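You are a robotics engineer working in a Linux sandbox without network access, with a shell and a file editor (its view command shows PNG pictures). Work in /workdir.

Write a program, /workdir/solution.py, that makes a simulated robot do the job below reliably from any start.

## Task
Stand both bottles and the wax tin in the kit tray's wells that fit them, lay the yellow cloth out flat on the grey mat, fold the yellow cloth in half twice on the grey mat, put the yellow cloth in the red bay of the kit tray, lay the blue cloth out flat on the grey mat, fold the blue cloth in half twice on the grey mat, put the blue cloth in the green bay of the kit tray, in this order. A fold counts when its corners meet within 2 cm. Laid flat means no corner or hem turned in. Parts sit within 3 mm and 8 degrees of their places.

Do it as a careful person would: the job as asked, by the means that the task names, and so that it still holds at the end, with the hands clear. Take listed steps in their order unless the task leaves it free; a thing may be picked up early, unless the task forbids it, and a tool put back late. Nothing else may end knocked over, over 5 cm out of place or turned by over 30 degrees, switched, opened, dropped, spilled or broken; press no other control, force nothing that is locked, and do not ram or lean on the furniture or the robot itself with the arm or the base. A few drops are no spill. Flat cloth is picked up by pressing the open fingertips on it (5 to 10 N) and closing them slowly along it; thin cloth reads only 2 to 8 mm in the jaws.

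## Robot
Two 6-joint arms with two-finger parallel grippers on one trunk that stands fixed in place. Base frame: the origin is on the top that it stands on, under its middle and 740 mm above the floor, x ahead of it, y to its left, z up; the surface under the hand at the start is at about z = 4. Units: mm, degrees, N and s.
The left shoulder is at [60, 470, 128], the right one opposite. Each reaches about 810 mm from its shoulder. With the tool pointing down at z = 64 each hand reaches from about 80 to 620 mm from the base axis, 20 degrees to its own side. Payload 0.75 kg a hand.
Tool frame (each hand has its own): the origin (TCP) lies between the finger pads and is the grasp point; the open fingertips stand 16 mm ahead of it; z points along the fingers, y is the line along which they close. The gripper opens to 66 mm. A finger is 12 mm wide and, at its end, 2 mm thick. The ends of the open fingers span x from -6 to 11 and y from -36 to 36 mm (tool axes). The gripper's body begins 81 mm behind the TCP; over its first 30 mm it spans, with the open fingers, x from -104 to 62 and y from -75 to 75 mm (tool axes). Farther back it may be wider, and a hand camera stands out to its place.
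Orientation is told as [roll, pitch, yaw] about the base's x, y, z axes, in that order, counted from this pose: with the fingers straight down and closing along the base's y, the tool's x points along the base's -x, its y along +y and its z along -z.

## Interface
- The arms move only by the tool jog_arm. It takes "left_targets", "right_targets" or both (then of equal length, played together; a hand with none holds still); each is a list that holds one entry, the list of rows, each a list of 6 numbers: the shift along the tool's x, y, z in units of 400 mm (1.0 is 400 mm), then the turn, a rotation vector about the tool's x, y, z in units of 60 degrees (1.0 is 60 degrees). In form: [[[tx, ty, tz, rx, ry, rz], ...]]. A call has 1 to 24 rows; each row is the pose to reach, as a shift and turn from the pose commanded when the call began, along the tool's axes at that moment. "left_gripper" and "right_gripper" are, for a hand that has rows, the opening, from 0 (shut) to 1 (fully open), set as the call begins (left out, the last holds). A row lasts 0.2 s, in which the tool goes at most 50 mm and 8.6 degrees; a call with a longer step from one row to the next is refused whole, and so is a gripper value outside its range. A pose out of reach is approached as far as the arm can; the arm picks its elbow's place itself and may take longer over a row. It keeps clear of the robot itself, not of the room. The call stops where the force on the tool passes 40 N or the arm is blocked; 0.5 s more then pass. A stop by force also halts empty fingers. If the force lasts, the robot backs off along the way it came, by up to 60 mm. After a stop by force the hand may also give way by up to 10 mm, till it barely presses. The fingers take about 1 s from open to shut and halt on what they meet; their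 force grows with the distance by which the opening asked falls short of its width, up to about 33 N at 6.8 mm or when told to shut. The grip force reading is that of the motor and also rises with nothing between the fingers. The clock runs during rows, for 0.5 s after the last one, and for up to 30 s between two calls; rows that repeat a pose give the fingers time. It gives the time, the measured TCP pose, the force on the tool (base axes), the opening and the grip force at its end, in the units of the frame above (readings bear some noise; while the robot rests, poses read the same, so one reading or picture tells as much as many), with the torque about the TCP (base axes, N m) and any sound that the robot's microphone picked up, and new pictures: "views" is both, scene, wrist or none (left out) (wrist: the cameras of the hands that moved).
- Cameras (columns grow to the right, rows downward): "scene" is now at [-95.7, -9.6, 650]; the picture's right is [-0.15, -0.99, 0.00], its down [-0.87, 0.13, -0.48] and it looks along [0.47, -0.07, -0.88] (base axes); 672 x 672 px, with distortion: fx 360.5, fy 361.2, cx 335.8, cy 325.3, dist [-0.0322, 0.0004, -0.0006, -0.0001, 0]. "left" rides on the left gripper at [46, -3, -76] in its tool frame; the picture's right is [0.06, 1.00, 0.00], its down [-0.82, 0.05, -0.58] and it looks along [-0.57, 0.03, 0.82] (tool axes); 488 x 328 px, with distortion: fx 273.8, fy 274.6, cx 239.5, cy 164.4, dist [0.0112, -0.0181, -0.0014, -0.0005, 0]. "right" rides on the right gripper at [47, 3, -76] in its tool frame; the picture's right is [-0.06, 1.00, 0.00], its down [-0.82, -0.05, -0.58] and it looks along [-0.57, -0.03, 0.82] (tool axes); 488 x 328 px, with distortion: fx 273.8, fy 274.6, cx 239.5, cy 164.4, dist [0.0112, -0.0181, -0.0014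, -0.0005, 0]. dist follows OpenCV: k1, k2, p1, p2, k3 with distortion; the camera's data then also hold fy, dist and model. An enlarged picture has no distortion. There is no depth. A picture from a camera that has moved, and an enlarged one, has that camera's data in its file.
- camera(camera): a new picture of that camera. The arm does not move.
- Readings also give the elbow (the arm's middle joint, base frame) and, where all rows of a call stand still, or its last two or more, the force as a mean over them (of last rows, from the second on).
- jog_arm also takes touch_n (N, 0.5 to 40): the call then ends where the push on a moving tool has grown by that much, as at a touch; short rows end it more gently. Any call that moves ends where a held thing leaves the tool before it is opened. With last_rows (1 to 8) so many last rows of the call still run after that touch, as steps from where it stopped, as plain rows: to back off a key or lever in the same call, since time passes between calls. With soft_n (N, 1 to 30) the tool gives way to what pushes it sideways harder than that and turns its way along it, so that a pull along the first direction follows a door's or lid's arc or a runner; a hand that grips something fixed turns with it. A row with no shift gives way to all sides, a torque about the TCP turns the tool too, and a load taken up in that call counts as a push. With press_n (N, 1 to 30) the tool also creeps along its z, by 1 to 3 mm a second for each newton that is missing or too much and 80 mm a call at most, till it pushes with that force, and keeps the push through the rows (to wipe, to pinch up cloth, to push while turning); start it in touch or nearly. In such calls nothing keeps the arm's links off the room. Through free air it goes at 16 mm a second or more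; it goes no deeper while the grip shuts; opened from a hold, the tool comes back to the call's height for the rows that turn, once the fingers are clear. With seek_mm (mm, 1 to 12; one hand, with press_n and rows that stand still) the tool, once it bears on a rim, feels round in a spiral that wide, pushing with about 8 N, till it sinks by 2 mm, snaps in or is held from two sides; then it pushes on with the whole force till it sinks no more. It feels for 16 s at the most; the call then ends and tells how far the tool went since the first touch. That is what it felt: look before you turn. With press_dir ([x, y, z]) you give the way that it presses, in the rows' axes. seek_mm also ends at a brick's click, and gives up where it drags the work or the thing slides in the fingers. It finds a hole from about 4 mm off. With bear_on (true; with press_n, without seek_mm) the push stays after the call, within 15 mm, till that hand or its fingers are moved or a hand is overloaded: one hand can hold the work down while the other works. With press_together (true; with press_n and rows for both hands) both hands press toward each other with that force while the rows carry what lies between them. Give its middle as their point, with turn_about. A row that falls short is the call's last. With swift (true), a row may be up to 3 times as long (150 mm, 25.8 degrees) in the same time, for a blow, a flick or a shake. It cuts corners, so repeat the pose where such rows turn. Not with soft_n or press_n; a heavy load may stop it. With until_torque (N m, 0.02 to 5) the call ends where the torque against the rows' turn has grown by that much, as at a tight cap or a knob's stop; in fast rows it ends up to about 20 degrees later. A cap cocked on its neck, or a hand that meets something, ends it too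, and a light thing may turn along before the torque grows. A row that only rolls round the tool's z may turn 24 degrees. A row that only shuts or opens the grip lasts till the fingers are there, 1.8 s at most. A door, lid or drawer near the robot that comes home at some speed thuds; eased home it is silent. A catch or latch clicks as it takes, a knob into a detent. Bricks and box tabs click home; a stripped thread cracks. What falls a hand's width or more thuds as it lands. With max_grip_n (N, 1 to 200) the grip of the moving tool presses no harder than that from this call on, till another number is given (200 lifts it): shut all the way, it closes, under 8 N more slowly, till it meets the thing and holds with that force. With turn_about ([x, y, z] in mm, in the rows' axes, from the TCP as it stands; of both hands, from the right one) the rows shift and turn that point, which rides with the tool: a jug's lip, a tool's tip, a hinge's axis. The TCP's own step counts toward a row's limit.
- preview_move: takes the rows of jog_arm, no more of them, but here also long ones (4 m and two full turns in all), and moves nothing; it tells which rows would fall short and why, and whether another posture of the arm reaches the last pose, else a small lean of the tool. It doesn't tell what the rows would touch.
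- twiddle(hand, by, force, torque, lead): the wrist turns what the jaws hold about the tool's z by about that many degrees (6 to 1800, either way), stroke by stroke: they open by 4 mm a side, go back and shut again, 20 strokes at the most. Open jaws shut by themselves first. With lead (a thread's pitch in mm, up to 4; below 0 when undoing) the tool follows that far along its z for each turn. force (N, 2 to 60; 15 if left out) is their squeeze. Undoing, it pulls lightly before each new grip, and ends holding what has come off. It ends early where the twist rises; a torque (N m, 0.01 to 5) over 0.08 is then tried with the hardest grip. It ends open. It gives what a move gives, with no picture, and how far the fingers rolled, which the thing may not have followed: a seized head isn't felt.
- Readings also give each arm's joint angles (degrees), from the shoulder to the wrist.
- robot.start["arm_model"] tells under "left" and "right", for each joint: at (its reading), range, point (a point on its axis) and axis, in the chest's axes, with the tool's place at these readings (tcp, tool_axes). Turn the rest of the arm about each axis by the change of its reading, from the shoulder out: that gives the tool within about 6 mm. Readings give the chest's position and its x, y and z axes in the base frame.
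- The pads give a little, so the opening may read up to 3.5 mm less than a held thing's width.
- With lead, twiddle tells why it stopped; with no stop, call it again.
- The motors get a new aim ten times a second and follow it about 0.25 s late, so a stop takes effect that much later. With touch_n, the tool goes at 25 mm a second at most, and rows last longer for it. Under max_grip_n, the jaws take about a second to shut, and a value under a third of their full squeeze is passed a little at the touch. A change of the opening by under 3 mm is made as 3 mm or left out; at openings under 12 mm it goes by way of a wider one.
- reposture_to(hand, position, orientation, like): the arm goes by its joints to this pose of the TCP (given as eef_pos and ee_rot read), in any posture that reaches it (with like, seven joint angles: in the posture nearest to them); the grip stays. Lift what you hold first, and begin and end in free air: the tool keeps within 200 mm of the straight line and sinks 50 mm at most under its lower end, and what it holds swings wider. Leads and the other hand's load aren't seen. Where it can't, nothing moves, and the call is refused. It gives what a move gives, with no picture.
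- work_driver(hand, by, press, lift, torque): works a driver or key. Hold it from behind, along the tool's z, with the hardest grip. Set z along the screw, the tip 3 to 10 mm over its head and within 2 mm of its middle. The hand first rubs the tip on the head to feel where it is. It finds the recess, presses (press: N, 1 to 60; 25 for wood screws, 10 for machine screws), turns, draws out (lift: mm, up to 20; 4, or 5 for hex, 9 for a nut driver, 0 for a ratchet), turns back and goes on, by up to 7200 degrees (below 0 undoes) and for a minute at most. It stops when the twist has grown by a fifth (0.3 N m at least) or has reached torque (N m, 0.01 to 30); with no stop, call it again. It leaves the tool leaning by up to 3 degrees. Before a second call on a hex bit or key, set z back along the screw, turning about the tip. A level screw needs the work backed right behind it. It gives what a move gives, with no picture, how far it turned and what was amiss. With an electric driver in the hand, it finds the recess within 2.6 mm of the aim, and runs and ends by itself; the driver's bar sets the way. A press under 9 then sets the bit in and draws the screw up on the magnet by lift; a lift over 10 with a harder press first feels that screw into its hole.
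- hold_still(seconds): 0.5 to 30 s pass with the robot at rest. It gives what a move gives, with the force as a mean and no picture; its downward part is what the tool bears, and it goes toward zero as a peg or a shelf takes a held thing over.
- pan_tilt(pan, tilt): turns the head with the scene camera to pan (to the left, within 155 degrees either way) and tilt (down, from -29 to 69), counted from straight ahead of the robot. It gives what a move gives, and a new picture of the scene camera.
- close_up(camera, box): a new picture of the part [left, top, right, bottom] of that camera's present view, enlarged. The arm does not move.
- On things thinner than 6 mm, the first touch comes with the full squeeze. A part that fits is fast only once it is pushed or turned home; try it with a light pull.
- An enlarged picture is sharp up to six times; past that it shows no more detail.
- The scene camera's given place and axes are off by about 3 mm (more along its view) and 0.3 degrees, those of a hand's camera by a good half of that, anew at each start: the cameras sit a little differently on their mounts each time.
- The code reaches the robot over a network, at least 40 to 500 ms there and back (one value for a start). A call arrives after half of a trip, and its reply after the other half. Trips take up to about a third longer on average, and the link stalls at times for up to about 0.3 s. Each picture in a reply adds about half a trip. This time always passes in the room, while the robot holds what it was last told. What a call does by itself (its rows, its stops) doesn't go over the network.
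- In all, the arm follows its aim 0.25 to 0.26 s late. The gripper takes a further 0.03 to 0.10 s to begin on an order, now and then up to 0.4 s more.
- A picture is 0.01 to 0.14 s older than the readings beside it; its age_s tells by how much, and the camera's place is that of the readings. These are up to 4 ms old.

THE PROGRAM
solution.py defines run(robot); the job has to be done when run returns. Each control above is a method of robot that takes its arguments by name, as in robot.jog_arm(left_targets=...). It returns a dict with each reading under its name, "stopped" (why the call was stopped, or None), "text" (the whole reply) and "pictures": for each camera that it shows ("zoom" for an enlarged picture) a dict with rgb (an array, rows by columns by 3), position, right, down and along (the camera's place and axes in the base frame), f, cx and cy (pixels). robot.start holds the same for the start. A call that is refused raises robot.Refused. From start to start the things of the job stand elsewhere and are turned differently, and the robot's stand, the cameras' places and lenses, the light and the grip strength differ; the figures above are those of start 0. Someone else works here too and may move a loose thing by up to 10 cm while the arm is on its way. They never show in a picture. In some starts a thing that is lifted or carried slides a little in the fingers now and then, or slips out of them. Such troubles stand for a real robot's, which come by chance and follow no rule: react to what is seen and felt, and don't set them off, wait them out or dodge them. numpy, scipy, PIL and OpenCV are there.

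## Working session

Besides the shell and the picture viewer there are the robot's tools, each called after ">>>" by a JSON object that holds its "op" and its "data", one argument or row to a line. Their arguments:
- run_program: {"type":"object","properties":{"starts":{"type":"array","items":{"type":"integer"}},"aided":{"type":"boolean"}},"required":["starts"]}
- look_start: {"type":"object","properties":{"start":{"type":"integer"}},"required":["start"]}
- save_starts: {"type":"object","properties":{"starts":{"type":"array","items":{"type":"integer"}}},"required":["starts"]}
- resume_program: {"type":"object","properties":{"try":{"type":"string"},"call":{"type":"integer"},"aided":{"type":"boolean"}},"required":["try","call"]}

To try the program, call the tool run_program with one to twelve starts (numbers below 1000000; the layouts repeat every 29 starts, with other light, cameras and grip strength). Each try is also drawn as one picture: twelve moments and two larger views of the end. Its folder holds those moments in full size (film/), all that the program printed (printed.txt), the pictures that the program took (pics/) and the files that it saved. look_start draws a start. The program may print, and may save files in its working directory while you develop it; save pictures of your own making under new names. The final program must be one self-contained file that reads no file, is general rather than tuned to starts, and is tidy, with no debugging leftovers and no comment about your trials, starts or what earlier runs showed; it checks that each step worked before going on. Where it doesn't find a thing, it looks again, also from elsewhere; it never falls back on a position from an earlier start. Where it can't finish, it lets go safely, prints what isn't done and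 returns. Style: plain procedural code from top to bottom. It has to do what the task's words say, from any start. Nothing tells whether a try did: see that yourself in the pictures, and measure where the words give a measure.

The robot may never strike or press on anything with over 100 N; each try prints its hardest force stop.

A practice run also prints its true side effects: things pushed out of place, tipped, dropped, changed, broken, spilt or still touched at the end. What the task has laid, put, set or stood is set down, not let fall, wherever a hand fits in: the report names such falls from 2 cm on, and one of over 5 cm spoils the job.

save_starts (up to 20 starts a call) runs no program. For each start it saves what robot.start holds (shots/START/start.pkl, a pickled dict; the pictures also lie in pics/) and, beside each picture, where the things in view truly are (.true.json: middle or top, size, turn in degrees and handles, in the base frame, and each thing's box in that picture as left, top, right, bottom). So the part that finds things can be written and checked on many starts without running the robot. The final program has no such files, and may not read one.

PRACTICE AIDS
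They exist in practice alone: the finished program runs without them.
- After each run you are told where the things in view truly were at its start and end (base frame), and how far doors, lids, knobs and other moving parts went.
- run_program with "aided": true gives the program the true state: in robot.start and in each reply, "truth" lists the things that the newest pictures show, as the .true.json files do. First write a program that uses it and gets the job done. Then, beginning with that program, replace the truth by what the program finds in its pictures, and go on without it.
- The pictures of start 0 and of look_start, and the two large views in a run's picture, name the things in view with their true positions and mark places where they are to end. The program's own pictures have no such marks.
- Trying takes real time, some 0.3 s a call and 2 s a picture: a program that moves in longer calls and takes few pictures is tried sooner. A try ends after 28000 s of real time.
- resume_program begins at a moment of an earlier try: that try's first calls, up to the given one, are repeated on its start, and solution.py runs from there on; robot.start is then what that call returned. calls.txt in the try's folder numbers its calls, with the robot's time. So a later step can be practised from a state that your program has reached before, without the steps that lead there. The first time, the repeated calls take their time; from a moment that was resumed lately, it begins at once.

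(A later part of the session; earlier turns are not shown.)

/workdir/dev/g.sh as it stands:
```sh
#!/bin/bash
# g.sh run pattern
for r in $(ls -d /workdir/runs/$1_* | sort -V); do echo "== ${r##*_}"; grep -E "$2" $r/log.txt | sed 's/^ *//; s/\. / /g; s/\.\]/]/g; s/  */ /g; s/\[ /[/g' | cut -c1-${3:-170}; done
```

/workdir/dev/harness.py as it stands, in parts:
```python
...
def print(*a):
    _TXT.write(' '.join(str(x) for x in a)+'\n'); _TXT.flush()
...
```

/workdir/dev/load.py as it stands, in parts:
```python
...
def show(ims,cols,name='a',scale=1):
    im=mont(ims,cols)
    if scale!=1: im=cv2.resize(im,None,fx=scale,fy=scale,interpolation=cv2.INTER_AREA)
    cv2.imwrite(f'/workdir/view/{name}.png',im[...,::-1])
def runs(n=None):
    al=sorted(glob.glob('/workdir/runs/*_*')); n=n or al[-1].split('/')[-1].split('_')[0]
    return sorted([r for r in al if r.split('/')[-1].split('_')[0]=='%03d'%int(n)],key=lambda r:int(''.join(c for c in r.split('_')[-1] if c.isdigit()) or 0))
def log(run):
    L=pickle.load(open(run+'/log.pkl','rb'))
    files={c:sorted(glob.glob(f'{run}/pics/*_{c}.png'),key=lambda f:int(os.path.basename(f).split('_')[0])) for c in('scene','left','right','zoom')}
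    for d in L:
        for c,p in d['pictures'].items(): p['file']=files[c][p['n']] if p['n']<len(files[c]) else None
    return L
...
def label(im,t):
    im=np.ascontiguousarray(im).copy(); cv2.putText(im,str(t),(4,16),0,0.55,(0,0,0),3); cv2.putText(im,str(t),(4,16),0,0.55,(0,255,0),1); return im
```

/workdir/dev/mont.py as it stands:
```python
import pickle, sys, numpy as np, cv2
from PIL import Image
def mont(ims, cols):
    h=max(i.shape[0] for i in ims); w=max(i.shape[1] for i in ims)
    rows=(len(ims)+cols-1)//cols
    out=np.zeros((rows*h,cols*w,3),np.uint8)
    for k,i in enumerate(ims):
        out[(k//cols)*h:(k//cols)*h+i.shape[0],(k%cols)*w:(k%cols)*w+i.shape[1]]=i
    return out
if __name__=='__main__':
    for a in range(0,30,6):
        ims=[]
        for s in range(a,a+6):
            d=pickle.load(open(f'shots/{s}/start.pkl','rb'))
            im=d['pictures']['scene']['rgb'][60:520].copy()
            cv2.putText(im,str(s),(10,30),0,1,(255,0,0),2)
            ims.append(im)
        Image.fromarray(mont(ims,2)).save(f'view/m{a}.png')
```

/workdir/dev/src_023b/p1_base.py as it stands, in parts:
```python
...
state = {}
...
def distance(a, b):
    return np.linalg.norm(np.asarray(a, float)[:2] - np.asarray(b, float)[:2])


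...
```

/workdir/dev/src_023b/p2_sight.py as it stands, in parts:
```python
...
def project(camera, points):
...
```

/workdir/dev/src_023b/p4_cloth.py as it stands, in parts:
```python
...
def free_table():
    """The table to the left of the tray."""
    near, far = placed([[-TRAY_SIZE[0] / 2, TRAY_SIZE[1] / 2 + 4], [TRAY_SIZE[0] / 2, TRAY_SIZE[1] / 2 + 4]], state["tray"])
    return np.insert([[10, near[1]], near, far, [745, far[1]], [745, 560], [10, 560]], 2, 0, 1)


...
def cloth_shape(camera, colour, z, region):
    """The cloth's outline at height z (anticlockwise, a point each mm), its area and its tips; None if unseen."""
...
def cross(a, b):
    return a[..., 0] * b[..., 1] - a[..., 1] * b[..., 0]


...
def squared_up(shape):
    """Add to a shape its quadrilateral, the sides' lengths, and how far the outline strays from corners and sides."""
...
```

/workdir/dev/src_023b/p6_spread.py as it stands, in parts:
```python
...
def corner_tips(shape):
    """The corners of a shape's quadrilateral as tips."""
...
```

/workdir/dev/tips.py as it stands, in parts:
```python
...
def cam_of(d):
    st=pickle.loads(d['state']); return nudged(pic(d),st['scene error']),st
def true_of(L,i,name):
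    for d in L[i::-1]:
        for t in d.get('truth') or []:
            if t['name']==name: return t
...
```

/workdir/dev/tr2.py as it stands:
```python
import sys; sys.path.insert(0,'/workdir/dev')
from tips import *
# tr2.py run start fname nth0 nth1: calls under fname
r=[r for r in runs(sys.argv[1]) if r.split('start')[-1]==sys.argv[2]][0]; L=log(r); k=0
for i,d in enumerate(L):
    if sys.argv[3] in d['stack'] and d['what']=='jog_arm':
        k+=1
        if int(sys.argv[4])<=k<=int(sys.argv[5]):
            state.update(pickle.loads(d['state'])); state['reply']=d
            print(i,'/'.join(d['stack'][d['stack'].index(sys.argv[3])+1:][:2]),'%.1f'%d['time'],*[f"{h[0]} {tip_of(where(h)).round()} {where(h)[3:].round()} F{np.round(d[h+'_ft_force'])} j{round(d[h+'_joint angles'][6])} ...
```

```bash
cd /workdir; dev/g.sh 024 "CASE|OWN|STOWED|GIVEUP" 190
```

```text
== start0
CASE 0 yellow iron=contact width=44 drag=45 inset=14 pleat=44 tent=20 low=22 ry=-1 ll=28 pull=70 bite=40 flip=0
OWN flat [[227, 117, 10], [226, -118, 5], [465, -148, 5], [471, 98, 11]]
OWN one [[218, 71, 12], [231, 60, 9], [475, 59, 5], [462, 52, 14]]
OWN two [[343, -6, 5], [349, -27, 5], [326, 22, 5], [288, 24, 8]]
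STOWED [24, 29, 48, 49, 69, 83] [9 7 6 8] 0.29 [[85.0, 48.0], [-39.0, 65.0], [-54.0, -73.0], [62.0, -76.0]] 34.0
OWN bay [[226, -234, 6], [255, -238, 7], [208, -250, 9], [195, -296, 8]]
== start1
CASE 1 yellow iron=2 width=44 drag=45 inset=14 pleat=44 tent=40 low=22 ry=-1 ll=28 pull=70 bite=40 flip=0
OWN flat [[256, 102, 5], [265, -142, 20], [499, -150, 18], [502, 85, 10]]
OWN one [[243, 71, 6], [257, 75, 5], [511, 43, 5], [492, 67, 9]]
OWN two [[311, 35, 5], [349, 5, 12], [359, 26, 5], [296, 38, 12]]
STOWED [20, 24, 52, 53, 69, 74] [7 12 7 15] 0.29 [[71.0, 52.0], [-34.0, 78.0], [-48.0, -87.0], [58.0, -70.0]] 35.0
OWN bay [[251, -253, 7], [296, -227, 15], [285, -213, 7], [247, -276, 12]]
CASE 1 blue iron=contact width=58 drag=45 inset=14 pleat=44 tent=65 low=22 ry=-1 ll=28 pull=100 bite=40 flip=0
GIVEUP not flat
== start2
CASE 2 yellow iron=contact width=58 drag=45 inset=14 pleat=44 tent=65 low=22 ry=-1 ll=28 pull=70 bite=40 flip=0
GIVEUP not flat
CASE 2 blue iron=4 width=44 drag=45 inset=14 pleat=44 tent=20 low=22 ry=-1 ll=28 pull=100 bite=40 flip=0
OWN flat [[277, 125, 11], [258, -118, 11], [509, -127, 5], [495, 92, 26]]
OWN one [[260, 61, 22], [263, 61, 5], [489, 29, 25], [494, 52, 22]]
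OWN two [[376, -84, 6], [395, -60, 6], [342, -26, 21], [311, -7, 17]]
STOWED [20, 23, 43, 49, 62, 65] [7 22 27 8] 0.25 [[79.0, -73.0], [55.0, 42.0], [-64.0, 14.0], [-52.0, -87.0]] 49.0
OWN bay [[452, -277, 8], [432, -277, 7], [431, -337, 22], [427, -315, 27]]
== start3
CASE 3 yellow iron=4 width=58 drag=45 inset=14 pleat=44 tent=20 low=45 ry=-1 ll=28 pull=70 bite=40 flip=0
OWN flat [[254, 48, 11], [268, -201, 9], [518, -181, 7], [496, 69, 5]]
OWN one [[238, 40, 21], [242, 44, 5], [495, 55, 5], [490, 56, 6]]
OWN two [[398, -56, 5], [392, -32, 5], [361, 23, 5], [308, 33, 5]]
STOWED [20, 69, 73, 79, 138, 138] [6 6 6 6] 0.34 [[96.0, 60.0], [-26.0, 79.0], [-76.0, -50.0], [78.0, -58.0]] 36.0
OWN bay [[306, -276, 6], [288, -267, 6], [246, -327, 6], [238, -396, 6]]
CASE 3 blue iron=contact width=44 drag=45 inset=14 pleat=44 tent=40 low=45 ry=-1 ll=28 pull=100 bite=40 flip=0
GIVEUP not flat
== start4
CASE 4 yellow iron=contact width=44 drag=45 inset=14 pleat=44 tent=40 low=45 ry=-1 ll=28 pull=100 bite=40 flip=0
GIVEUP not flat
CASE 4 blue iron=2 width=58 drag=45 inset=14 pleat=44 tent=65 low=45 ry=-1 ll=28 pull=70 bite=40 flip=0
OWN flat [[289, 111, 19], [263, -129, 13], [506, -147, 11], [530, 89, 5]]
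OWN one [[267, 68, 22], [256, 71, 5], [483, 27, 6], [508, 35, 5]]
GIVEUP row 5 steps farther than a row can; nothing moved
== start5
CASE 5 yellow iron=2 width=44 drag=45 inset=14 pleat=44 tent=65 low=45 ry=-1 ll=28 pull=100 bite=40 flip=0
OWN flat [[176, 97, 8], [189, -154, 7], [436, -146, 5], [427, 94, 5]]
OWN one [[199, 69, 13], [196, 71, 11], [447, 67, 8], [449, 67, 8]]
OWN two [[284, 4, 7], [316, 11, 5], [306, 11, 19], [266, 7, 5]]
STOWED [16, 18, 19, 38, 41, 53] [22 18 6 6] 0.27 [[65.0, -62.0], [62.0, 52.0], [-63.0, 53.0], [-56.0, -73.0]] 34.0
OWN bay [[160, -261, 6], [159, -242, 6], [153, -250, 18], [137, -287, 22]]
CASE 5 blue iron=contact width=58 drag=45 inset=14 pleat=44 tent=20 low=45 ry=-1 ll=28 pull=70 bite=40 flip=0
OWN flat [[203, 141, 18], [184, -106, 5], [418, -124, 17], [406, 84, 14]]
OWN one [[201, 67, 22], [210, 63, 13], [451, 59, 5], [409, 33, 16]]
OWN two [[272, -18, 5], [325, 14, 5], [346, 20, 5], [276, -17, 33]]
STOWED [20, 35, 49, 56, 71, 90] [6 24 6 6] 0.25 [[56.0, -83.0], [24.0, 49.0], [-70.0, 37.0], [-63.0, -79.0]] 44.0
OWN bay [[369, -288, 6], [335, -278, 6], [329, -259, 6], [362, -341, 24]]
== start6
CASE 6 yellow iron=4 width=58 drag=45 inset=14 pleat=60 tent=20 low=22 ry=-1 ll=28 pull=100 bite=40 flip=0
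OWN flat [[244, 105, 5], [250, -149, 5], [493, -135, 15], [486, 95, 19]]
OWN one [[238, 54, 5], [242, 58, 5], [495, 44, 5], [487, 71, 9]]
OWN two [[305, -49, 11], [351, -43, 6], [358, -58, 5], [316, -15, 8]]
STOWED [15, 37, 39, 44, 68, 77] [11 20 8 7] 0.29 [[66.0, -62.0], [43.0, 61.0], [-85.0, 9.0], [-50.0, -89.0]] 34.0
OWN bay [[269, -266, 20], [272, -231, 8], [287, -234, 7], [230, -285, 11]]
CASE 6 blue iron=contact width=44 drag=45 inset=14 pleat=60 tent=40 low=22 ry=-1 ll=28 pull=70 bite=40 flip=0
OWN flat [[273, 103, 11], [280, -143, 9], [530, -145, 5], [521, 101, 15]]
OWN one [[243, 66, 13], [241, 60, 5], [494, 70, 5], [491, 60, 14]]
OWN two [[306, 23, 6], [342, -5, 11], [311, 19, 7], [297, 8, 18]]
STOWED [4, 27, 29, 36, 39, 53] [9 12 8 19] 0.26 [[60.0, -71.0], [49.0, 48.0], [-75.0, 42.0], [-58.0, -66.0]] 38.0
OWN bay [[417, -252, 8], [447, -227, 12], [421, -252, 9], [429, -276, 19]]
== start7
CASE 7 yellow iron=contact width=58 drag=45 inset=14 pleat=60 tent=40 low=22 ry=-1 ll=28 pull=100 bite=40 flip=0
GIVEUP not flat
CASE 7 blue iron=2 width=44 drag=45 inset=14 pleat=60 tent=65 low=22 ry=-1 ll=28 pull=70 bite=40 flip=0
OWN flat [[227, 51, 5], [235, -187, 14], [458, -155, 18], [470, 69, 14]]
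OWN one [[211, 56, 5], [215, 67, 5], [442, 52, 7], [458, 84, 5]]
OWN two [[267, -106, 8], [258, -98, 7], [253, -94, 16], [227, -81, 5]]
STOWED [16, 25, 195, 201, 214, 220] [42 25 23 25] 0.31 [[77.0, 76.0], [-37.0, 122.0], [-36.0, -94.0], [-23.0, -112.0]] 57.0
OWN bay [[513, -259, 25], [523, -271, 23], [429, -442, 25], [423, -459, 42]]
== start8
CASE 8 yellow iron=2 width=44 drag=45 inset=14 pleat=60 tent=65 low=22 ry=-1 ll=28 pull=70 bite=40 flip=0
OWN flat [[281, 98, 7], [274, -150, 5], [519, -161, 19], [510, 79, 14]]
OWN one [[248, 74, 13], [246, 71, 13], [475, 38, 5], [483, 56, 21]]
OWN two [[270, -16, 5], [285, 16, 5], [304, -7, 5], [289, 9, 21]]
STOWED [2, 13, 14, 24, 24, 32] [23 6 6 6] 0.23 [[63.0, -96.0], [55.0, 12.0], [-62.0, 16.0], [-60.0, -88.0]] 46.0
OWN bay [[246, -290, 6], [244, -290, 6], [251, -278, 6], [253, -305, 23]]
CASE 8 blue iron=contact width=58 drag=45 inset=14 pleat=60 tent=20 low=22 ry=-1 ll=28 pull=100 bite=40 flip=0
OWN flat [[253, 108, 5], [257, -133, 17], [502, -142, 10], [497, 105, 5]]
OWN one [[246, 55, 5], [250, 58, 5], [497, 45, 10], [485, 47, 8]]
OWN two [[346, -54, 13], [340, -58, 20], [321, -30, 9], [277, -26, 5]]
STOWED [9, 38, 38, 39, 69, 71] [14 21 8 6] 0.28 [[71.0, -69.0], [70.0, 57.0], [-52.0, 48.0], [-42.0, -87.0]] 36.0
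OWN bay [[438, -246, 14], [442, -251, 21], [414, -275, 8], [416, -313, 6]]
== start9
CASE 9 yellow iron=contact width=44 drag=45 inset=14 pleat=60 tent=20 low=45 ry=-1 ll=28 pull=70 bite=40 flip=0
OWN flat [[288, 89, 18], [282, -142, 16], [527, -135, 5], [528, 111, 5]]
OWN one [[260, 57, 20], [237, 61, 5], [474, 58, 9], [495, 62, 5]]
OWN two [[362, -67, 13], [373, -34, 13], [332, 1, 15], [325, 10, 5]]
STOWED [30, 41, 50, 77, 90, 114] [6 15 17 14] 0.3 [[76.0, -67.0], [85.0, 44.0], [-61.0, 21.0], [-36.0, -87.0]] 39.0
OWN bay [[320, -233, 14], [291, -241, 17], [258, -278, 15], [240, -314, 6]]
CASE 9 blue iron=4 width=58 drag=45 inset=14 pleat=60 tent=40 low=45 ry=-1 ll=28 pull=100 bite=40 flip=0
OWN flat [[278, 100, 15], [265, -144, 5], [513, -162, 5], [523, 84, 7]]
OWN one [[251, 63, 16], [250, 69, 7], [478, -2, 5], [499, 42, 5]]
OWN two [[327, -52, 5], [353, -48, 5], [361, -64, 5], [337, -35, 6]]
STOWED [13, 16, 20, 27, 37, 40] [6 6 11 6] 0.27 [[61.0, -79.0], [64.0, 47.0], [-52.0, 45.0], [-53.0, -88.0]] 36.0
OWN bay [[439, -270, 6], [444, -255, 6], [466, -240, 6], [451, -273, 11]]
== start10
CASE 10 yellow iron=4 width=58 drag=45 inset=14 pleat=60 tent=40 low=45 ry=-1 ll=28 pull=70 bite=40 flip=0
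OWN flat [[275, 107, 8], [265, -150, 5], [514, -154, 10], [522, 92, 7]]
OWN one [[247, 65, 7], [265, 62, 9], [458, 26, 5], [492, 58, 8]]
OWN two [[304, 10, 5], [347, -7, 5], [300, 11, 5], [266, 25, 10]]
STOWED [21, 46, 56, 63, 75, 105] [143 179 245 195] 0.1 [[-11.0, -132.0], [-20.0, -114.0], [-171.0, -152.0], [-144.0, -174.0]] 281.0
OWN bay [[175, -468, 179], [173, -440, 143], [184, -458, 195], [148, -446, 245]]
CASE 10 blue iron=contact width=44 drag=45 inset=14 pleat=60 tent=65 low=45 ry=-1 ll=28 pull=100 bite=40 flip=0
OWN flat [[333, 121, 5], [282, -94, 7], [520, -114, 16], [547, 111, 19]]
return turn_by([p[5], -p[4], 0]) @ turn_z(p[3]) @ FINGERS_DOWN
== start11
CASE 11 yellow iron=contact width=58 drag=45 inset=14 pleat=60 tent=65 low=45 ry=-1 ll=28 pull=70 bite=40 flip=0
GIVEUP not flat
CASE 11 blue iron=2 width=44 drag=45 inset=14 pleat=60 tent=20 low=45 ry=-1 ll=28 pull=100 bite=40 flip=0
OWN flat [[252, 104, 5], [254, -140, 14], [500, -134, 5], [494, 111, 15]]
OWN one [[241, 65, 11], [240, 59, 5], [487, 75, 8], [487, 74, 15]]
OWN two [[351, -24, 6], [360, -37, 16], [337, -16, 10], [314, -9, 20]]
STOWED [16, 20, 22, 31, 38, 52] [7 19 13 17] 0.28 [[70.0, -71.0], [66.0, 57.0], [-58.0, 42.0], [-50.0, -83.0]] 28.0
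OWN bay [[433, -254, 7], [446, -243, 17], [426, -267, 13], [419, -287, 19]]
```

```bash
cd /workdir; cat dev/zz.py dev/a.py dev/st.py dev/load.py; grep -nE "FOLD|STOW|close_up" runs/024_start11/log.txt | tail -22 | cut -c1-150
```

```text
import sys; sys.path.insert(0,'/workdir/dev')
from tips import *
# zz.py run fname cols size starts: zooms taken under fname (not see_cloth), each with the following see_cloth
n,name,cols,S=sys.argv[1],sys.argv[2].split(','),int(sys.argv[3]),int(sys.argv[4]); starts=sys.argv[5:]
ims=[]
for r in runs(n):
    s=r.split('start')[-1]
    if starts and s not in starts: continue
    L=log(r); on=False
    for i,d in enumerate(L):
        inside=any(x in d['stack'] for x in name)
        if 'zoom' in d['pictures'] and (inside or on):
            cam,st=cam_of(d); state.update(st); shift=st.get('shift',np.zeros(3))
            try: im=draw(cam,None,true_of(L,i,st.get('colour','yellow')+' cloth'),shift,5.5)
            except Exception: im=cam['rgb']
            ims.append(label(cv2.resize(im,(S,S),interpolation=cv2.INTER_AREA),f'{s} #{i}')); on=inside
show(ims,cols)
import sys; sys.path.insert(0,'/workdir/dev')
from tips import *
# a.py run fname cols size [starts]: the first see_cloth zoom after each stretch of calls under fname
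n,name,cols,S=sys.argv[1],sys.argv[2].split(','),int(sys.argv[3]),int(sys.argv[4]); starts=sys.argv[5:]
ims=[]
for r in runs(n):
    s=r.split('start')[-1]
    if starts and s not in starts: continue
    L=log(r); on=False
    for i,d in enumerate(L):
        if any(x in d['stack'] for x in name) and 'see_cloth' not in d['stack'] and d['what']=='jog_arm': on=[x for x in name if x in d['stack']][-1]
        if on and 'zoom' in d['pictures'] and ('see_cloth' in d['stack'] or 'see_stowed' in d['stack']):
            cam,st=cam_of(d); state.update(st); shift=st.get('shift',np.zeros(3))
            im=draw(cam,None,true_of(L,i,st.get('colour','yellow')+' cloth'),shift,5.5)
            ims.append(label(cv2.resize(im,(S,S),interpolation=cv2.INTER_AREA),f'{s} #{i} {on[:9]}')); on=False
show(ims,cols)
import sys; sys.path.insert(0,'/workdir/dev')
from tips import *
# st.py run fname size picks start:nth ... : one row for each time under fname: zooms and left wrist pictures, then the next zoom
n,name,S=sys.argv[1],sys.argv[2],int(sys.argv[3]); picks=eval(sys.argv[4]); ims=[]
for a in sys.argv[5:]:
    s,nth=(a.split(':')+['0'])[:2]
    r=[r for r in runs(n) if r.split('start')[-1]==s][0]; L=log(r); rows=[]; on=False
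    for i,d in enumerate(L):
        inside=name in d['stack']
        if inside and not on: rows.append([]); on=True
        if on:
            for h in ('zoom','left','right'):
                if h in d['pictures']:
                    if h=='zoom':
                        cam,st=cam_of(d); state.update(st)
                        try: im=draw(cam,None,true_of(L,i,st.get('colour','yellow')+' cloth'),st.get('shift',np.zeros(3)),5.5)
                        except Exception: im=cam['rgb']
                        if not inside: on=False
                    else: im=pic(d,h)['rgb'][:,80:408]
                    rows[-1].append(label(cv2.resize(im,(S,S),interpolation=cv2.INTER_AREA),f'{s} #{i} {h[0]}'))
    row=rows[int(nth)]; print(a,len(row)); ims+=[row[k] if k<len(row) else row[-1]*0 for k in picks]
show(ims,len(picks))
import pickle,glob,os,sys,numpy as np,cv2
np.set_printoptions(linewidth=200,suppress=True,precision=2)
def src(*names):
    return ''.join(open(f).read() for f in sorted(glob.glob('/workdir/src/p*.py')) if not names or os.path.basename(f)[:2] in names)
from mont import mont
def show(ims,cols,name='a',scale=1):
    im=mont(ims,cols)
    if scale!=1: im=cv2.resize(im,None,fx=scale,fy=scale,interpolation=cv2.INTER_AREA)
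    cv2.imwrite(f'/workdir/view/{name}.png',im[...,::-1])
def runs(n=None):
    al=sorted(glob.glob('/workdir/runs/*_*')); n=n or al[-1].split('/')[-1].split('_')[0]
    return sorted([r for r in al if r.split('/')[-1].split('_')[0]=='%03d'%int(n)],key=lambda r:int(''.join(c for c in r.split('_')[-1] if c.isdigit()) or 0))
def log(run):
    L=pickle.load(open(run+'/log.pkl','rb'))
    files={c:sorted(glob.glob(f'{run}/pics/*_{c}.png'),key=lambda f:int(os.path.basename(f).split('_')[0])) for c in('scene','left','right','zoom')}
    for d in L:
        for c,p in d['pictures'].items(): p['file']=files[c][p['n']] if p['n']<len(files[c]) else None
    return L
def pic(d,c=None):
    p=d['pictures'][c] if c else next(iter(d['pictures'].values()))
    return dict(p,rgb=cv2.imread(p['file'])[...,::-1].copy())
def label(im,t):
    im=np.ascontiguousarray(im).copy(); cv2.putText(im,str(t),(4,16),0,0.55,(0,0,0),3); cv2.putText(im,str(t),(4,16),0,0.55,(0,255,0),1); return im
312:#265 do_cloth>spread>see_cloth>scene_zoom close_up t=None w=1 zoom:15
340:#289 do_cloth>spread>see_cloth>scene_zoom close_up t=None w=1 zoom:16
367:#312 do_cloth>spread>see_cloth>scene_zoom close_up t=None w=1 zoom:17
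410:#348 do_cloth>spread>see_cloth>scene_zoom close_up t=None w=1 zoom:18
436:#370 do_cloth>spread>see_cloth>scene_zoom close_up t=None w=1 zoom:19
466:#395 do_cloth>spread>see_cloth>scene_zoom close_up t=None w=1 zoom:20
494:#419 do_cloth>spread>see_cloth>scene_zoom close_up t=None w=1 zoom:21
537:#455 do_cloth>spread>see_cloth>scene_zoom close_up t=None w=1 zoom:22
540:   FOLD1
565:#478 do_cloth>see_cloth>scene_zoom close_up t=None w=1 zoom:23
568:   FOLD2
579:#488 do_cloth>fold_again>tent_state>scene_zoom close_up t=None w=1 zoom:24
582:#490 do_cloth>fold_again>tent_state>scene_zoom close_up t=None w=1 zoom:25
585:#492 do_cloth>fold_again>tent_state>scene_zoom close_up t=None w=2 zoom:26
589:#495 do_cloth>fold_again>tent_state>scene_zoom close_up t=None w=2 zoom:27
613:#515 do_cloth>see_cloth>scene_zoom close_up t=None w=1 zoom:28
616:   STOW
617:#516 do_cloth>locate_tray>scene_zoom close_up t=None w=1 zoom:29
629:#526 do_cloth>stow>tent_state>scene_zoom close_up t=None w=1 zoom:30
641:#537 do_cloth>see_stowed>locate_tray>scene_zoom close_up t=None w=1 zoom:31
643:#538 do_cloth>see_stowed>scene_zoom close_up t=None w=1 zoom:32
644:   STOWED [16, 20, 22, 31, 38, 52] [ 7. 19. 13. 17.] 0.28 [[70.0, -71.0], [66.0, 57.0], [-58.0, 42.0], [-50.0, -83.0]] 28.0
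```

```bash
cd /workdir; python3 dev/a.py 24 fold_flat 5 290
```

```text
(no output)
```

View /workdir/view/a.png

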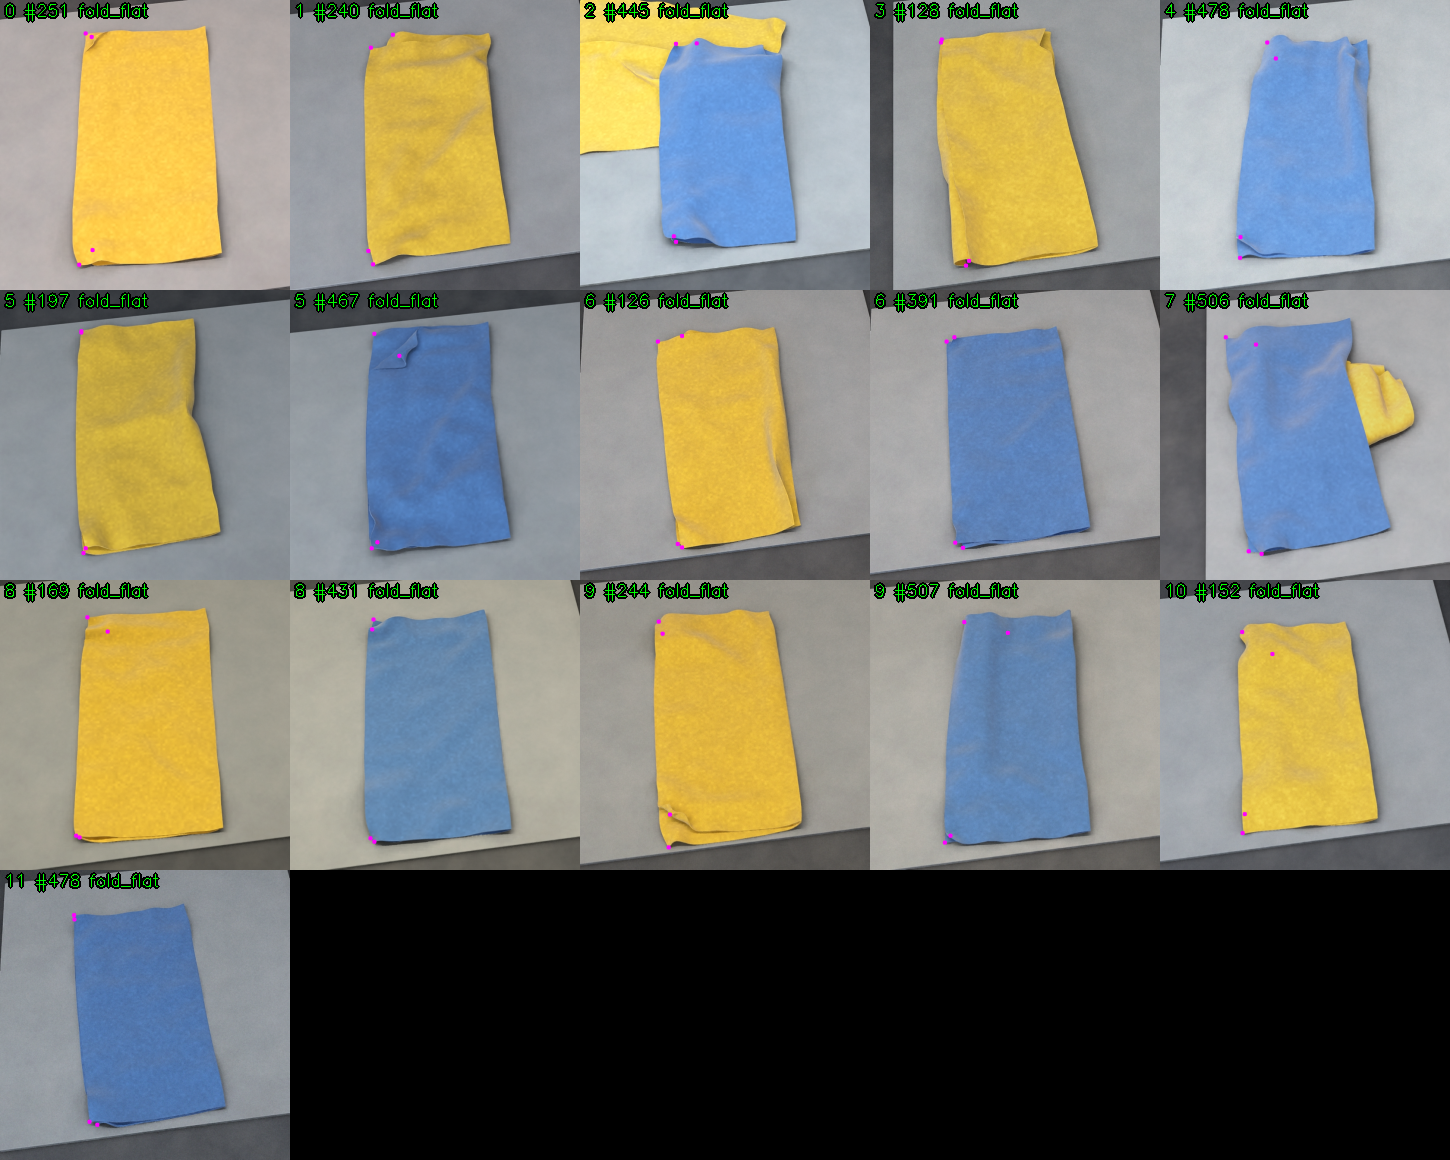

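```bash
cd /workdir; cat > dev/ears.py <<'E'
import sys; sys.path.insert(0,'/workdir/dev')
from tips import *
# before/after crops of the corners treated by stroke_flat
import re
n=sys.argv[1]; ims=[]; S=int(sys.argv[2]); cols=int(sys.argv[3]); starts=sys.argv[4:]
for r in runs(n):
    s=r.split('start')[-1]
    if starts and s not in starts: continue
    L=log(r); txt=open(r+'/log.txt').read().split('\n'); iron=None; last=None; pend=[]; idx=0; stopped=False
    for line in txt:
        if 'CASE' in line: iron=re.search(r'iron=(\S+)',line).group(1); colour=line.split()[2]
        if line.startswith('#'):
            idx=int(line.split()[0][1:])
            if 'STOP' in line and pend: pend[-1]['stop']=True
        if 'PRESS' in line: pend.append({'k':int(line.split()[1]),'stop':False})
        if 'STROKE' in line: pend[-1]['end']=line.split()[1:]
        if 'SEEN' in line:
            if pend and iron!='contact':
                for p in pend:
                    out=[]
                    for i in (last,idx):
                        cam,st=cam_of(L[i]); state.update(st); c=np.array(true_of(L,i,colour+' cloth')['own_corners'])+st['shift']
                        if i==last:
                            sh=squared_up(cloth_shape(cam,colour,5.5,free_table())); q=sh['corners'][p['k']]; j=np.argmin([distance(a,q) for a in c]); inw=corner_tips(sh)[p['k']]['inward']
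                        px=project(cam,np.array([[*(q+12*inw),5]]))[0]; w=np.linalg.norm(project(cam,np.array([[*(q+12*inw+[0,42]),5]]))[0]-px)
                        M=np.array([[S/2/w,0,S/2-px[0]*S/2/w],[0,S/2/w,S/2-px[1]*S/2/w]]); im=cv2.warpAffine(cam['rgb'],M,(S,S),flags=cv2.INTER_CUBIC)
                        t=project(cam,c[j][None])[0]; cv2.circle(im,tuple((M@np.r_[t,1]).astype(int)),2,(255,0,255),-1)
                        t=project(cam,np.array([[*q,5]]))[0]; cv2.circle(im,tuple((M@np.r_[t,1]).astype(int)),2,(255,0,0),-1)
                        out.append('%d/%d/%d'%((c[j,:2]-q)@inw,cross(inw,c[j,:2]-q),c[j,2]-5))
                        ims.append(label(im,(f'{s} k{p["k"]} ' if i==last else ('! ' if p['stop'] else ''))+out[-1]))
                    print(s,last,iron,p,out)
            pend=[]; last=idx
show(ims,cols)
E
python3 dev/ears.py 24 145 10
```

```text
1 123 2 {'k': 0, 'stop': False, 'end': ['4', '0']} ['15/0/9', '5/-8/3']
1 123 2 {'k': 1, 'stop': True, 'end': ['4', '1']} ['1/-1/0', '5/-11/0']
1 123 2 {'k': 2, 'stop': True, 'end': ['-7', '2']} ['7/-2/0', '29/-1/0']
1 181 2 {'k': 1, 'stop': False, 'end': ['4', '1']} ['26/0/9', '12/-16/15']
1 181 2 {'k': 2, 'stop': False, 'end': ['-1', '-3']} ['11/-1/13', '-6/7/13']
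1 181 2 {'k': 3, 'stop': True, 'end': ['176', '-26']} ['10/-2/5', '23/15/5']
2 313 4 {'k': 2, 'stop': False, 'end': ['0', '-2']} ['17/-5/9', '-1/-1/14']
2 313 4 {'k': 3, 'stop': True, 'end': ['191', '-23']} ['24/-10/2', '30/-6/7']
2 360 4 {'k': 0, 'stop': False, 'end': ['3', '-1']} ['17/2/7', '3/2/3']
2 360 4 {'k': 2, 'stop': False, 'end': ['2', '-2']} ['22/0/16', '10/3/13']
2 360 4 {'k': 3, 'stop': True, 'end': ['206', '-31']} ['-1/-5/8', '2/-2/6']
3 80 4 {'k': 2, 'stop': False, 'end': ['3', '-2']} ['6/0/2', '2/2/2']
3 80 4 {'k': 3, 'stop': True, 'end': ['200', '-52']} ['3/-5/4', '2/-2/0']
4 313 2 {'k': 0, 'stop': False, 'end': ['3', '0']} ['22/-1/16', '2/5/13']
4 313 2 {'k': 1, 'stop': True, 'end': ['3', '1']} ['7/3/18', '0/23/9']
4 313 2 {'k': 2, 'stop': True, 'end': ['3', '-2']} ['23/2/2', '23/11/7']
4 371 2 {'k': 1, 'stop': False, 'end': ['4', '1']} ['23/-1/13', '7/-20/6']
4 371 2 {'k': 2, 'stop': True, 'end': ['3', '-4']} ['7/-13/15', '-22/1/2']
4 371 2 {'k': 3, 'stop': True, 'end': ['169', '-9']} ['9/-2/0', '19/15/0']
4 430 2 {'k': 0, 'stop': False, 'end': ['4', '-1']} ['21/-2/14', '5/10/14']
4 430 2 {'k': 1, 'stop': False, 'end': ['4', '2']} ['5/0/10', '6/11/8']
5 79 2 {'k': 0, 'stop': False, 'end': ['5', '0']} ['9/1/12', '0/8/10']
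5 79 2 {'k': 1, 'stop': True, 'end': ['36', '-43']} ['20/-3/10', '1/27/10']
5 79 2 {'k': 3, 'stop': True, 'end': ['3', '1']} ['13/0/5', '55/31/5']
5 138 2 {'k': 0, 'stop': False, 'end': ['4', '1']} ['11/-2/5', '-1/-1/3']
5 138 2 {'k': 2, 'stop': False, 'end': ['3', '0']} ['19/-5/2', '4/-5/0']
5 138 2 {'k': 3, 'stop': True, 'end': ['145', '-39']} ['4/0/0', '8/1/0']
6 78 4 {'k': 2, 'stop': False, 'end': ['4', '-3']} ['18/-6/8', '4/0/10']
6 78 4 {'k': 3, 'stop': True, 'end': ['185', '-36']} ['14/0/13', '16/5/14']
7 341 2 {'k': 0, 'stop': False, 'end': ['4', '0']} ['11/-1/3', '3/2/6']
7 341 2 {'k': 2, 'stop': False, 'end': ['3', '-1']} ['20/-5/23', '5/5/10']
7 341 2 {'k': 3, 'stop': True, 'end': ['177', '-39']} ['0/-4/14', '2/2/7']
7 424 2 {'k': 1, 'stop': False, 'end': ['5', '1']} ['12/0/8', '10/-20/3']
7 424 2 {'k': 2, 'stop': False, 'end': ['2', '-1']} ['-3/-2/1', '0/-14/0']
7 424 2 {'k': 3, 'stop': True, 'end': ['3', '1']} ['28/9/9', '39/-5/9']
8 121 2 {'k': 2, 'stop': False, 'end': ['2', '-2']} ['29/2/13', '0/2/14']
8 121 2 {'k': 3, 'stop': True, 'end': ['195', '-35']} ['13/0/10', '15/12/9']
9 400 4 {'k': 1, 'stop': False, 'end': ['4', '2']} ['15/-2/22', '0/-2/18']
9 400 4 {'k': 2, 'stop': True, 'end': ['135', '74']} ['20/7/15', '25/12/14']
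9 400 4 {'k': 3, 'stop': False, 'end': ['1', '1']} ['23/3/11', '15/6/9']
9 459 4 {'k': 0, 'stop': False, 'end': ['4', '-1']} ['9/0/10', '6/0/10']
9 459 4 {'k': 1, 'stop': True, 'end': ['3', '1']} ['1/-2/0', '4/3/0']
10 104 4 {'k': 2, 'stop': False, 'end': ['1', '-1']} ['16/0/10', '-4/-2/5']
10 104 4 {'k': 3, 'stop': True, 'end': ['190', '-21']} ['7/3/3', '7/8/2']
11 312 2 {'k': 0, 'stop': False, 'end': ['4', '-1']} ['16/5/10', '1/2/9']
11 312 2 {'k': 1, 'stop': True, 'end': ['40', '-26']} ['1/1/4', '8/-3/1']
11 312 2 {'k': 2, 'stop': False, 'end': ['-2', '0']} ['29/1/12', '7/0/13']
11 370 2 {'k': 2, 'stop': False, 'end': ['2', '-1']} ['18/-4/13', '-9/0/11']
11 370 2 {'k': 3, 'stop': True, 'end': ['7', '1']} ['15/-1/6', '21/14/5']
11 419 2 {'k': 1, 'stop': False, 'end': ['4', '1']} ['13/4/9', '-1/0/9']
11 419 2 {'k': 2, 'stop': True, 'end': ['137', '79']} ['1/4/5', '6/3/0']
11 419 2 {'k': 3, 'stop': False, 'end': ['3', '3']} ['30/0/11', '0/1/10']
```

View /workdir/view/a.png

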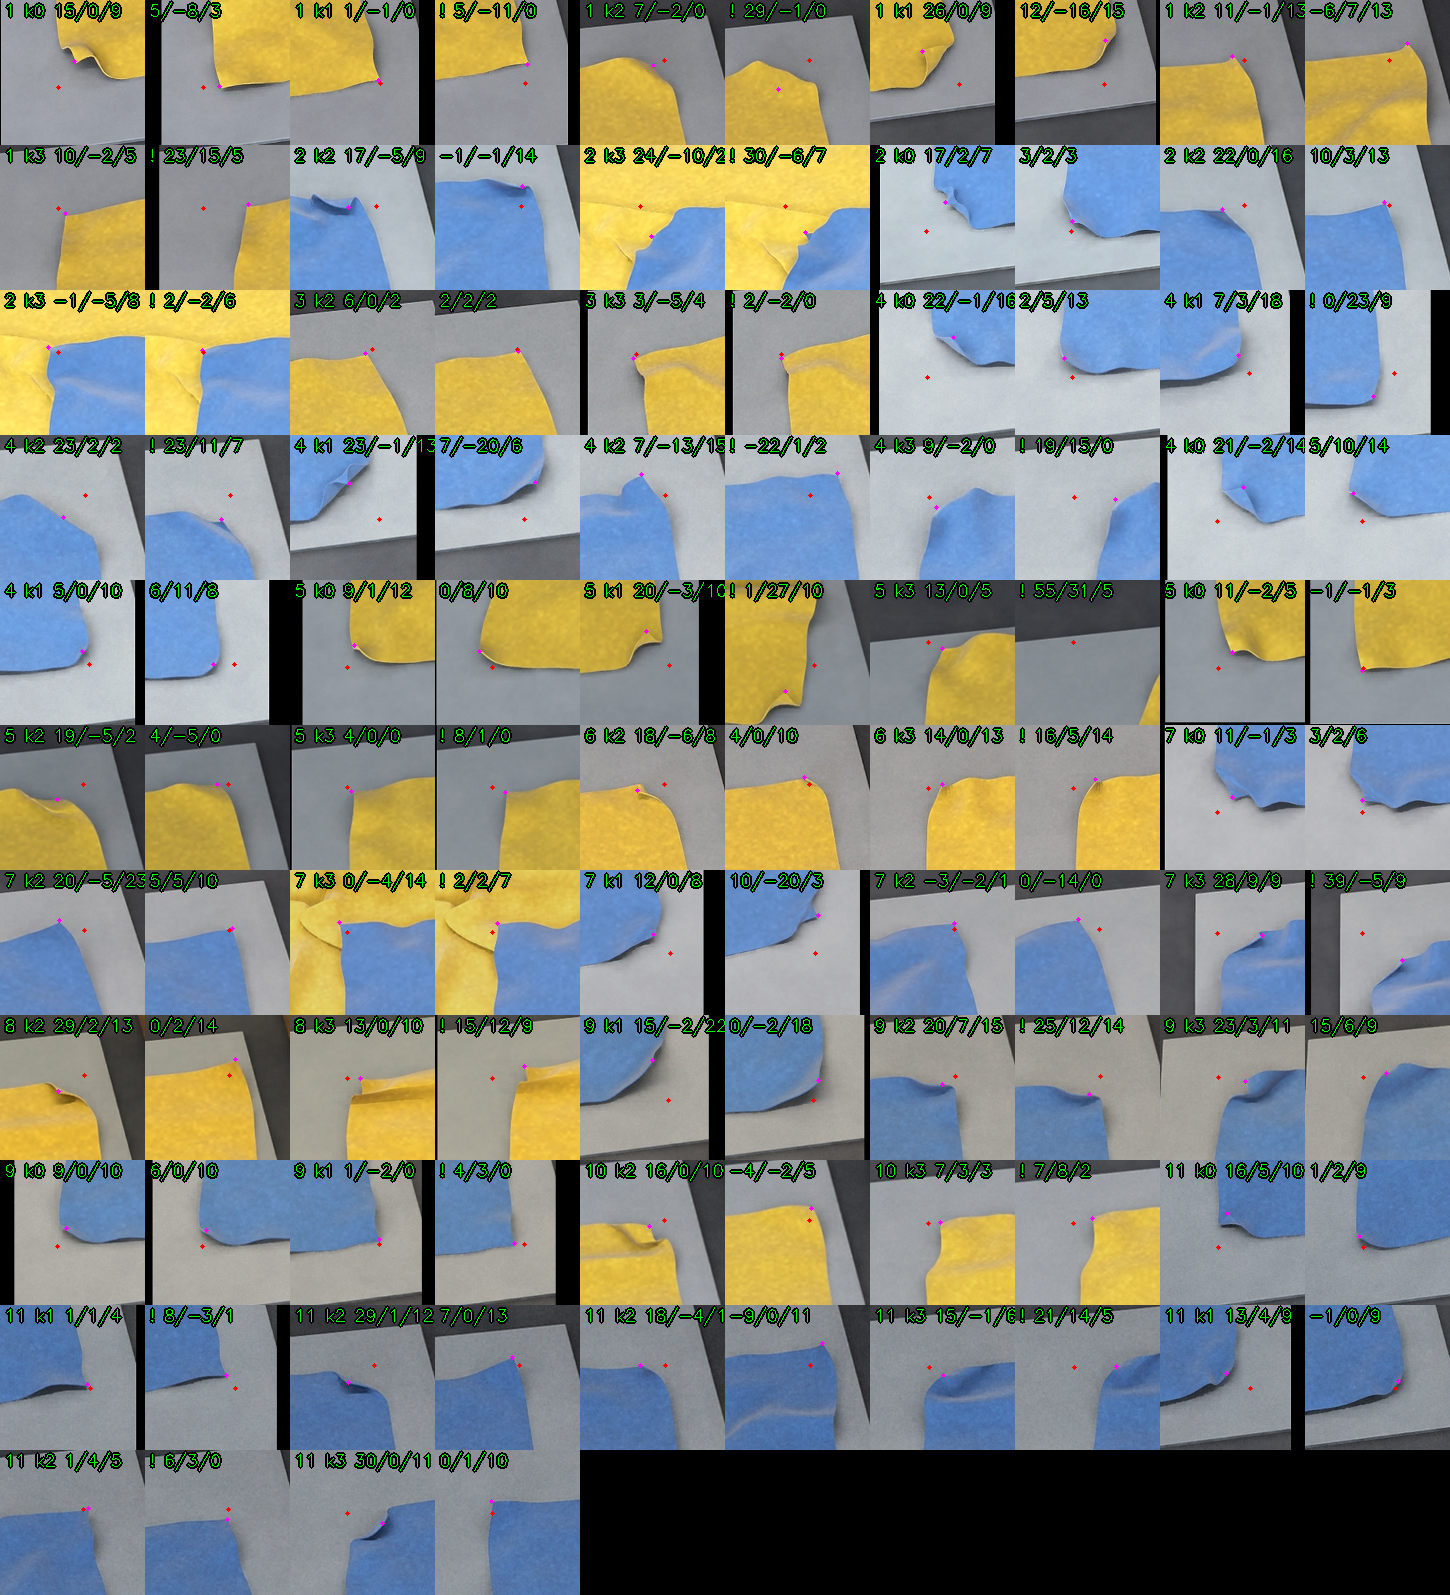

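```bash
cd /workdir; dev/g.sh 024 "HOLD" 150 | cut -c1-150; python3 dev/tr2.py 24 9 fold_flat 480 520 2>&1 | cut -c1-200
```

```text
== start0
HOLD [('l', 1.8, [-1.0, -24.0, -102.0]), ('r', 1.8, [3.0, 1.0, -105.0])] [5 16 10 12]
HOLD [('l', 2.9, [13.0, 43.0, -29.0]), ('r', 2.2, [-1.0, 108.0, -82.0])] [59 37 42 91]
== start1
HOLD [('l', 1.7, [-10.0, -35.0, -99.0]), ('r', 1.7, [19.0, -51.0, -83.0])] [29 6 6 17]
HOLD [('l', 3.1, [12.0, 46.0, -17.0]), ('r', 1.7, [21.0, 151.0, -12.0])] [42 105 95 36]
== start2
HOLD [('l', 1.6, [-13.0, -21.0, -104.0]), ('r', 1.6, [5.0, -8.0, -103.0])] [12 9 7 13]
HOLD [('l', 3.0, [20.0, 28.0, -34.0]), ('r', 1.6, [-34.0, 65.0, -111.0])] [5 56 85 8]
== start3
HOLD [('l', 1.9, [-11.0, 26.0, -100.0]), ('r', 2.3, [19.0, -12.0, -88.0])] [5 16 18 8]
HOLD [('l', 2.7, [1.0, 50.0, -38.0]), ('r', 2.5, [-48.0, 62.0, -112.0])] [5 36 84 8]
== start4
HOLD [('l', 2.3, [0.0, 7.0, -98.0]), ('r', 2.9, [12.0, -19.0, -88.0])] [12 10 14 12]
HOLD [('l', 2.9, [17.0, 32.0, -30.0]), ('r', 1.7, [-19.0, 89.0, -101.0])] [46 16 92 70]
== start5
HOLD [('l', 1.8, [-13.0, -17.0, -111.0]), ('r', 1.6, [15.0, -3.0, -105.0])] [10 9 5 7]
HOLD [('l', 3.1, [-2.0, 39.0, -17.0]), ('r', 1.6, [-19.0, 132.0, -28.0])] [102 63 55 90]
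HOLD [('l', 2.1, [-12.0, -14.0, -95.0]), ('r', 1.7, [-14.0, 3.0, -96.0])] [15 13 12 15]
HOLD [('l', 3.3, [22.0, 7.0, -28.0]), ('r', 1.7, [29.0, 108.0, -28.0])] [22 92 96 46]
== start6
HOLD [('l', 2.5, [-16.0, -22.0, -87.0]), ('r', 1.9, [9.0, -40.0, -80.0])] [5 20 7 26]
HOLD [('l', 2.2, [-6.0, 7.0, -45.0]), ('r', 2.5, [-11.0, 113.0, -43.0])] [61 68 32 21]
HOLD [('l', 1.8, [-13.0, -35.0, -105.0]), ('r', 1.9, [7.0, -16.0, -103.0])] [5 10 5 5]
HOLD [('l', 6.9, [16.0, 29.0, -47.0]), ('r', 2.5, [16.0, 129.0, -46.0])] [50 19 70 65]
== start7
HOLD [('l', 2.2, [-13.0, -27.0, -95.0]), ('r', 2.2, [4.0, -37.0, -77.0])] [5 22 8 40]
HOLD [('l', 2.8, [14.0, 10.0, -53.0]), ('r', 4.7, [-53.0, 73.0, -85.0])] [77 23 22 59]
== start8
HOLD [('l', 1.8, [-21.0, -32.0, -102.0]), ('r', 1.8, [3.0, -50.0, -91.0])] [7 6 11 20]
HOLD [('l', 3.1, [-17.0, 30.0, -15.0]), ('r', 2.4, [8.0, 113.0, -56.0])] [81 97 81 55]
HOLD [('l', 1.8, [-19.0, -20.0, -95.0]), ('r', 2.4, [3.0, -6.0, -97.0])] [11 11 14 9]
HOLD [('l', 2.8, [0.0, 36.0, -20.0]), ('r', 2.8, [8.0, 111.0, -86.0])] [28 26 45 94]
== start9
HOLD [('l', 2.0, [-23.0, -25.0, -98.0]), ('r', 2.0, [11.0, -39.0, -91.0])] [14 5 15 8]
HOLD [('l', 2.5, [-8.0, 25.0, -65.0]), ('r', 2.5, [-25.0, 72.0, -96.0])] [52 49 11 16]
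HOLD [('l', 1.7, [-14.0, 9.0, -97.0]), ('r', 2.2, [5.0, -21.0, -98.0])] [8 11 5 5]
HOLD [('l', 2.8, [-24.0, 19.0, -54.0]), ('r', 2.2, [1.0, 83.0, -83.0])] [37 58 48 31]
== start10
HOLD [('l', 2.3, [-23.0, -12.0, -100.0]), ('r', 1.8, [6.0, -26.0, -99.0])] [10 8 6 14]
HOLD [('l', 3.5, [3.0, 15.0, -39.0]), ('r', 2.3, [13.0, 118.0, -36.0])] [23 76 120 75]
== start11
HOLD [('l', 2.2, [-15.0, -33.0, -98.0]), ('r', 1.8, [11.0, -25.0, -105.0])] [8 5 5 16]
HOLD [('l', 2.9, [32.0, 17.0, -27.0]), ('r', 2.2, [30.0, 120.0, -25.0])] [37 86 50 23]
```

```bash
cd /workdir; python3 dev/st.py 24 fold_again 205 "[0,1,3,4,6,7,8]" 11 8 5 6:1 9:1; grep -E "TENT|HOVER" runs/024_start11/log.txt runs/024_start8/log.txt | cut -d: -f2 | cut -c1-170
```

```text
11 8
8 8
5 8
6:1 8
9:1 8
   TENT [362.0, -47.0, 7.0] [[245, 36, 11], [243, 31, 5], [476, 51, 8], [474, 48, 14]] open L 229 R 234
   TENT [363.0, -96.0, 9.0] [[253, -4, 11], [250, -10, 5], [451, 26, 8], [450, 22, 14]] open L 199 R 204
   TENT [365.0, -147.0, 10.0] [[263, -48, 11], [260, -53, 5], [431, -13, 8], [431, -17, 14]] open L 171 R 176
   TENT [365.0, -148.0, 10.0] [[263, -48, 11], [260, -53, 5], [431, -14, 8], [431, -18, 13]] open L 171 R 175
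   HOVER [ 1.  -2.1  3.5]
   TENT [287.0, -147.0, 14.0] [[251, -47, 6], [265, -40, 16], [238, -60, 11], [224, -78, 16]] open L 41 R 34
   TENT [361.0, -53.0, 45.0] [[272, 49, 13], [270, 46, 13], [466, 16, 5], [469, 18, 19]] open L 199 R 198
   TENT [359.0, -87.0, 48.0] [[303, 36, 13], [301, 34, 13], [442, 6, 5], [444, 9, 19]] open L 144 R 144
   TENT [358.0, -121.0, 52.0] [[329, 8, 10], [325, 9, 10], [420, -14, 5], [419, -12, 18]] open L 92 R 98
   TENT [359.0, -123.0, 18.0] [[329, 7, 11], [325, 8, 11], [420, -14, 5], [420, -10, 18]] open L 93 R 98
   HOVER [ 0.1 -2.2  3.2]
   TENT [275.0, -126.0, 6.0] [[222, -81, 1], [196, -57, 1], [227, -45, 4], [212, -59, 22]] open L 24 R 33
   TENT [361.0, -63.0, 7.0] [[254, 31, 5], [257, 36, 5], [480, 28, 10], [468, 30, 9]] open L 214 R 223
   TENT [358.0, -114.0, 8.0] [[266, -6, 5], [270, -1, 5], [445, 9, 10], [433, 7, 9]] open L 168 R 175
   TENT [356.0, -163.0, 9.0] [[272, -50, 5], [277, -45, 5], [427, -31, 11], [415, -35, 9]] open L 144 R 151
   TENT [356.0, -163.0, 10.0] [[272, -50, 5], [277, -46, 5], [427, -32, 11], [415, -35, 9]] open L 144 R 151
   HOVER [ 0.1 -0.3  3.1]
   TENT [291.0, -166.0, 8.0] [[238, -77, 13], [242, -82, 20], [215, -106, 6], [220, -147, 2]] open L 72 R 36
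```

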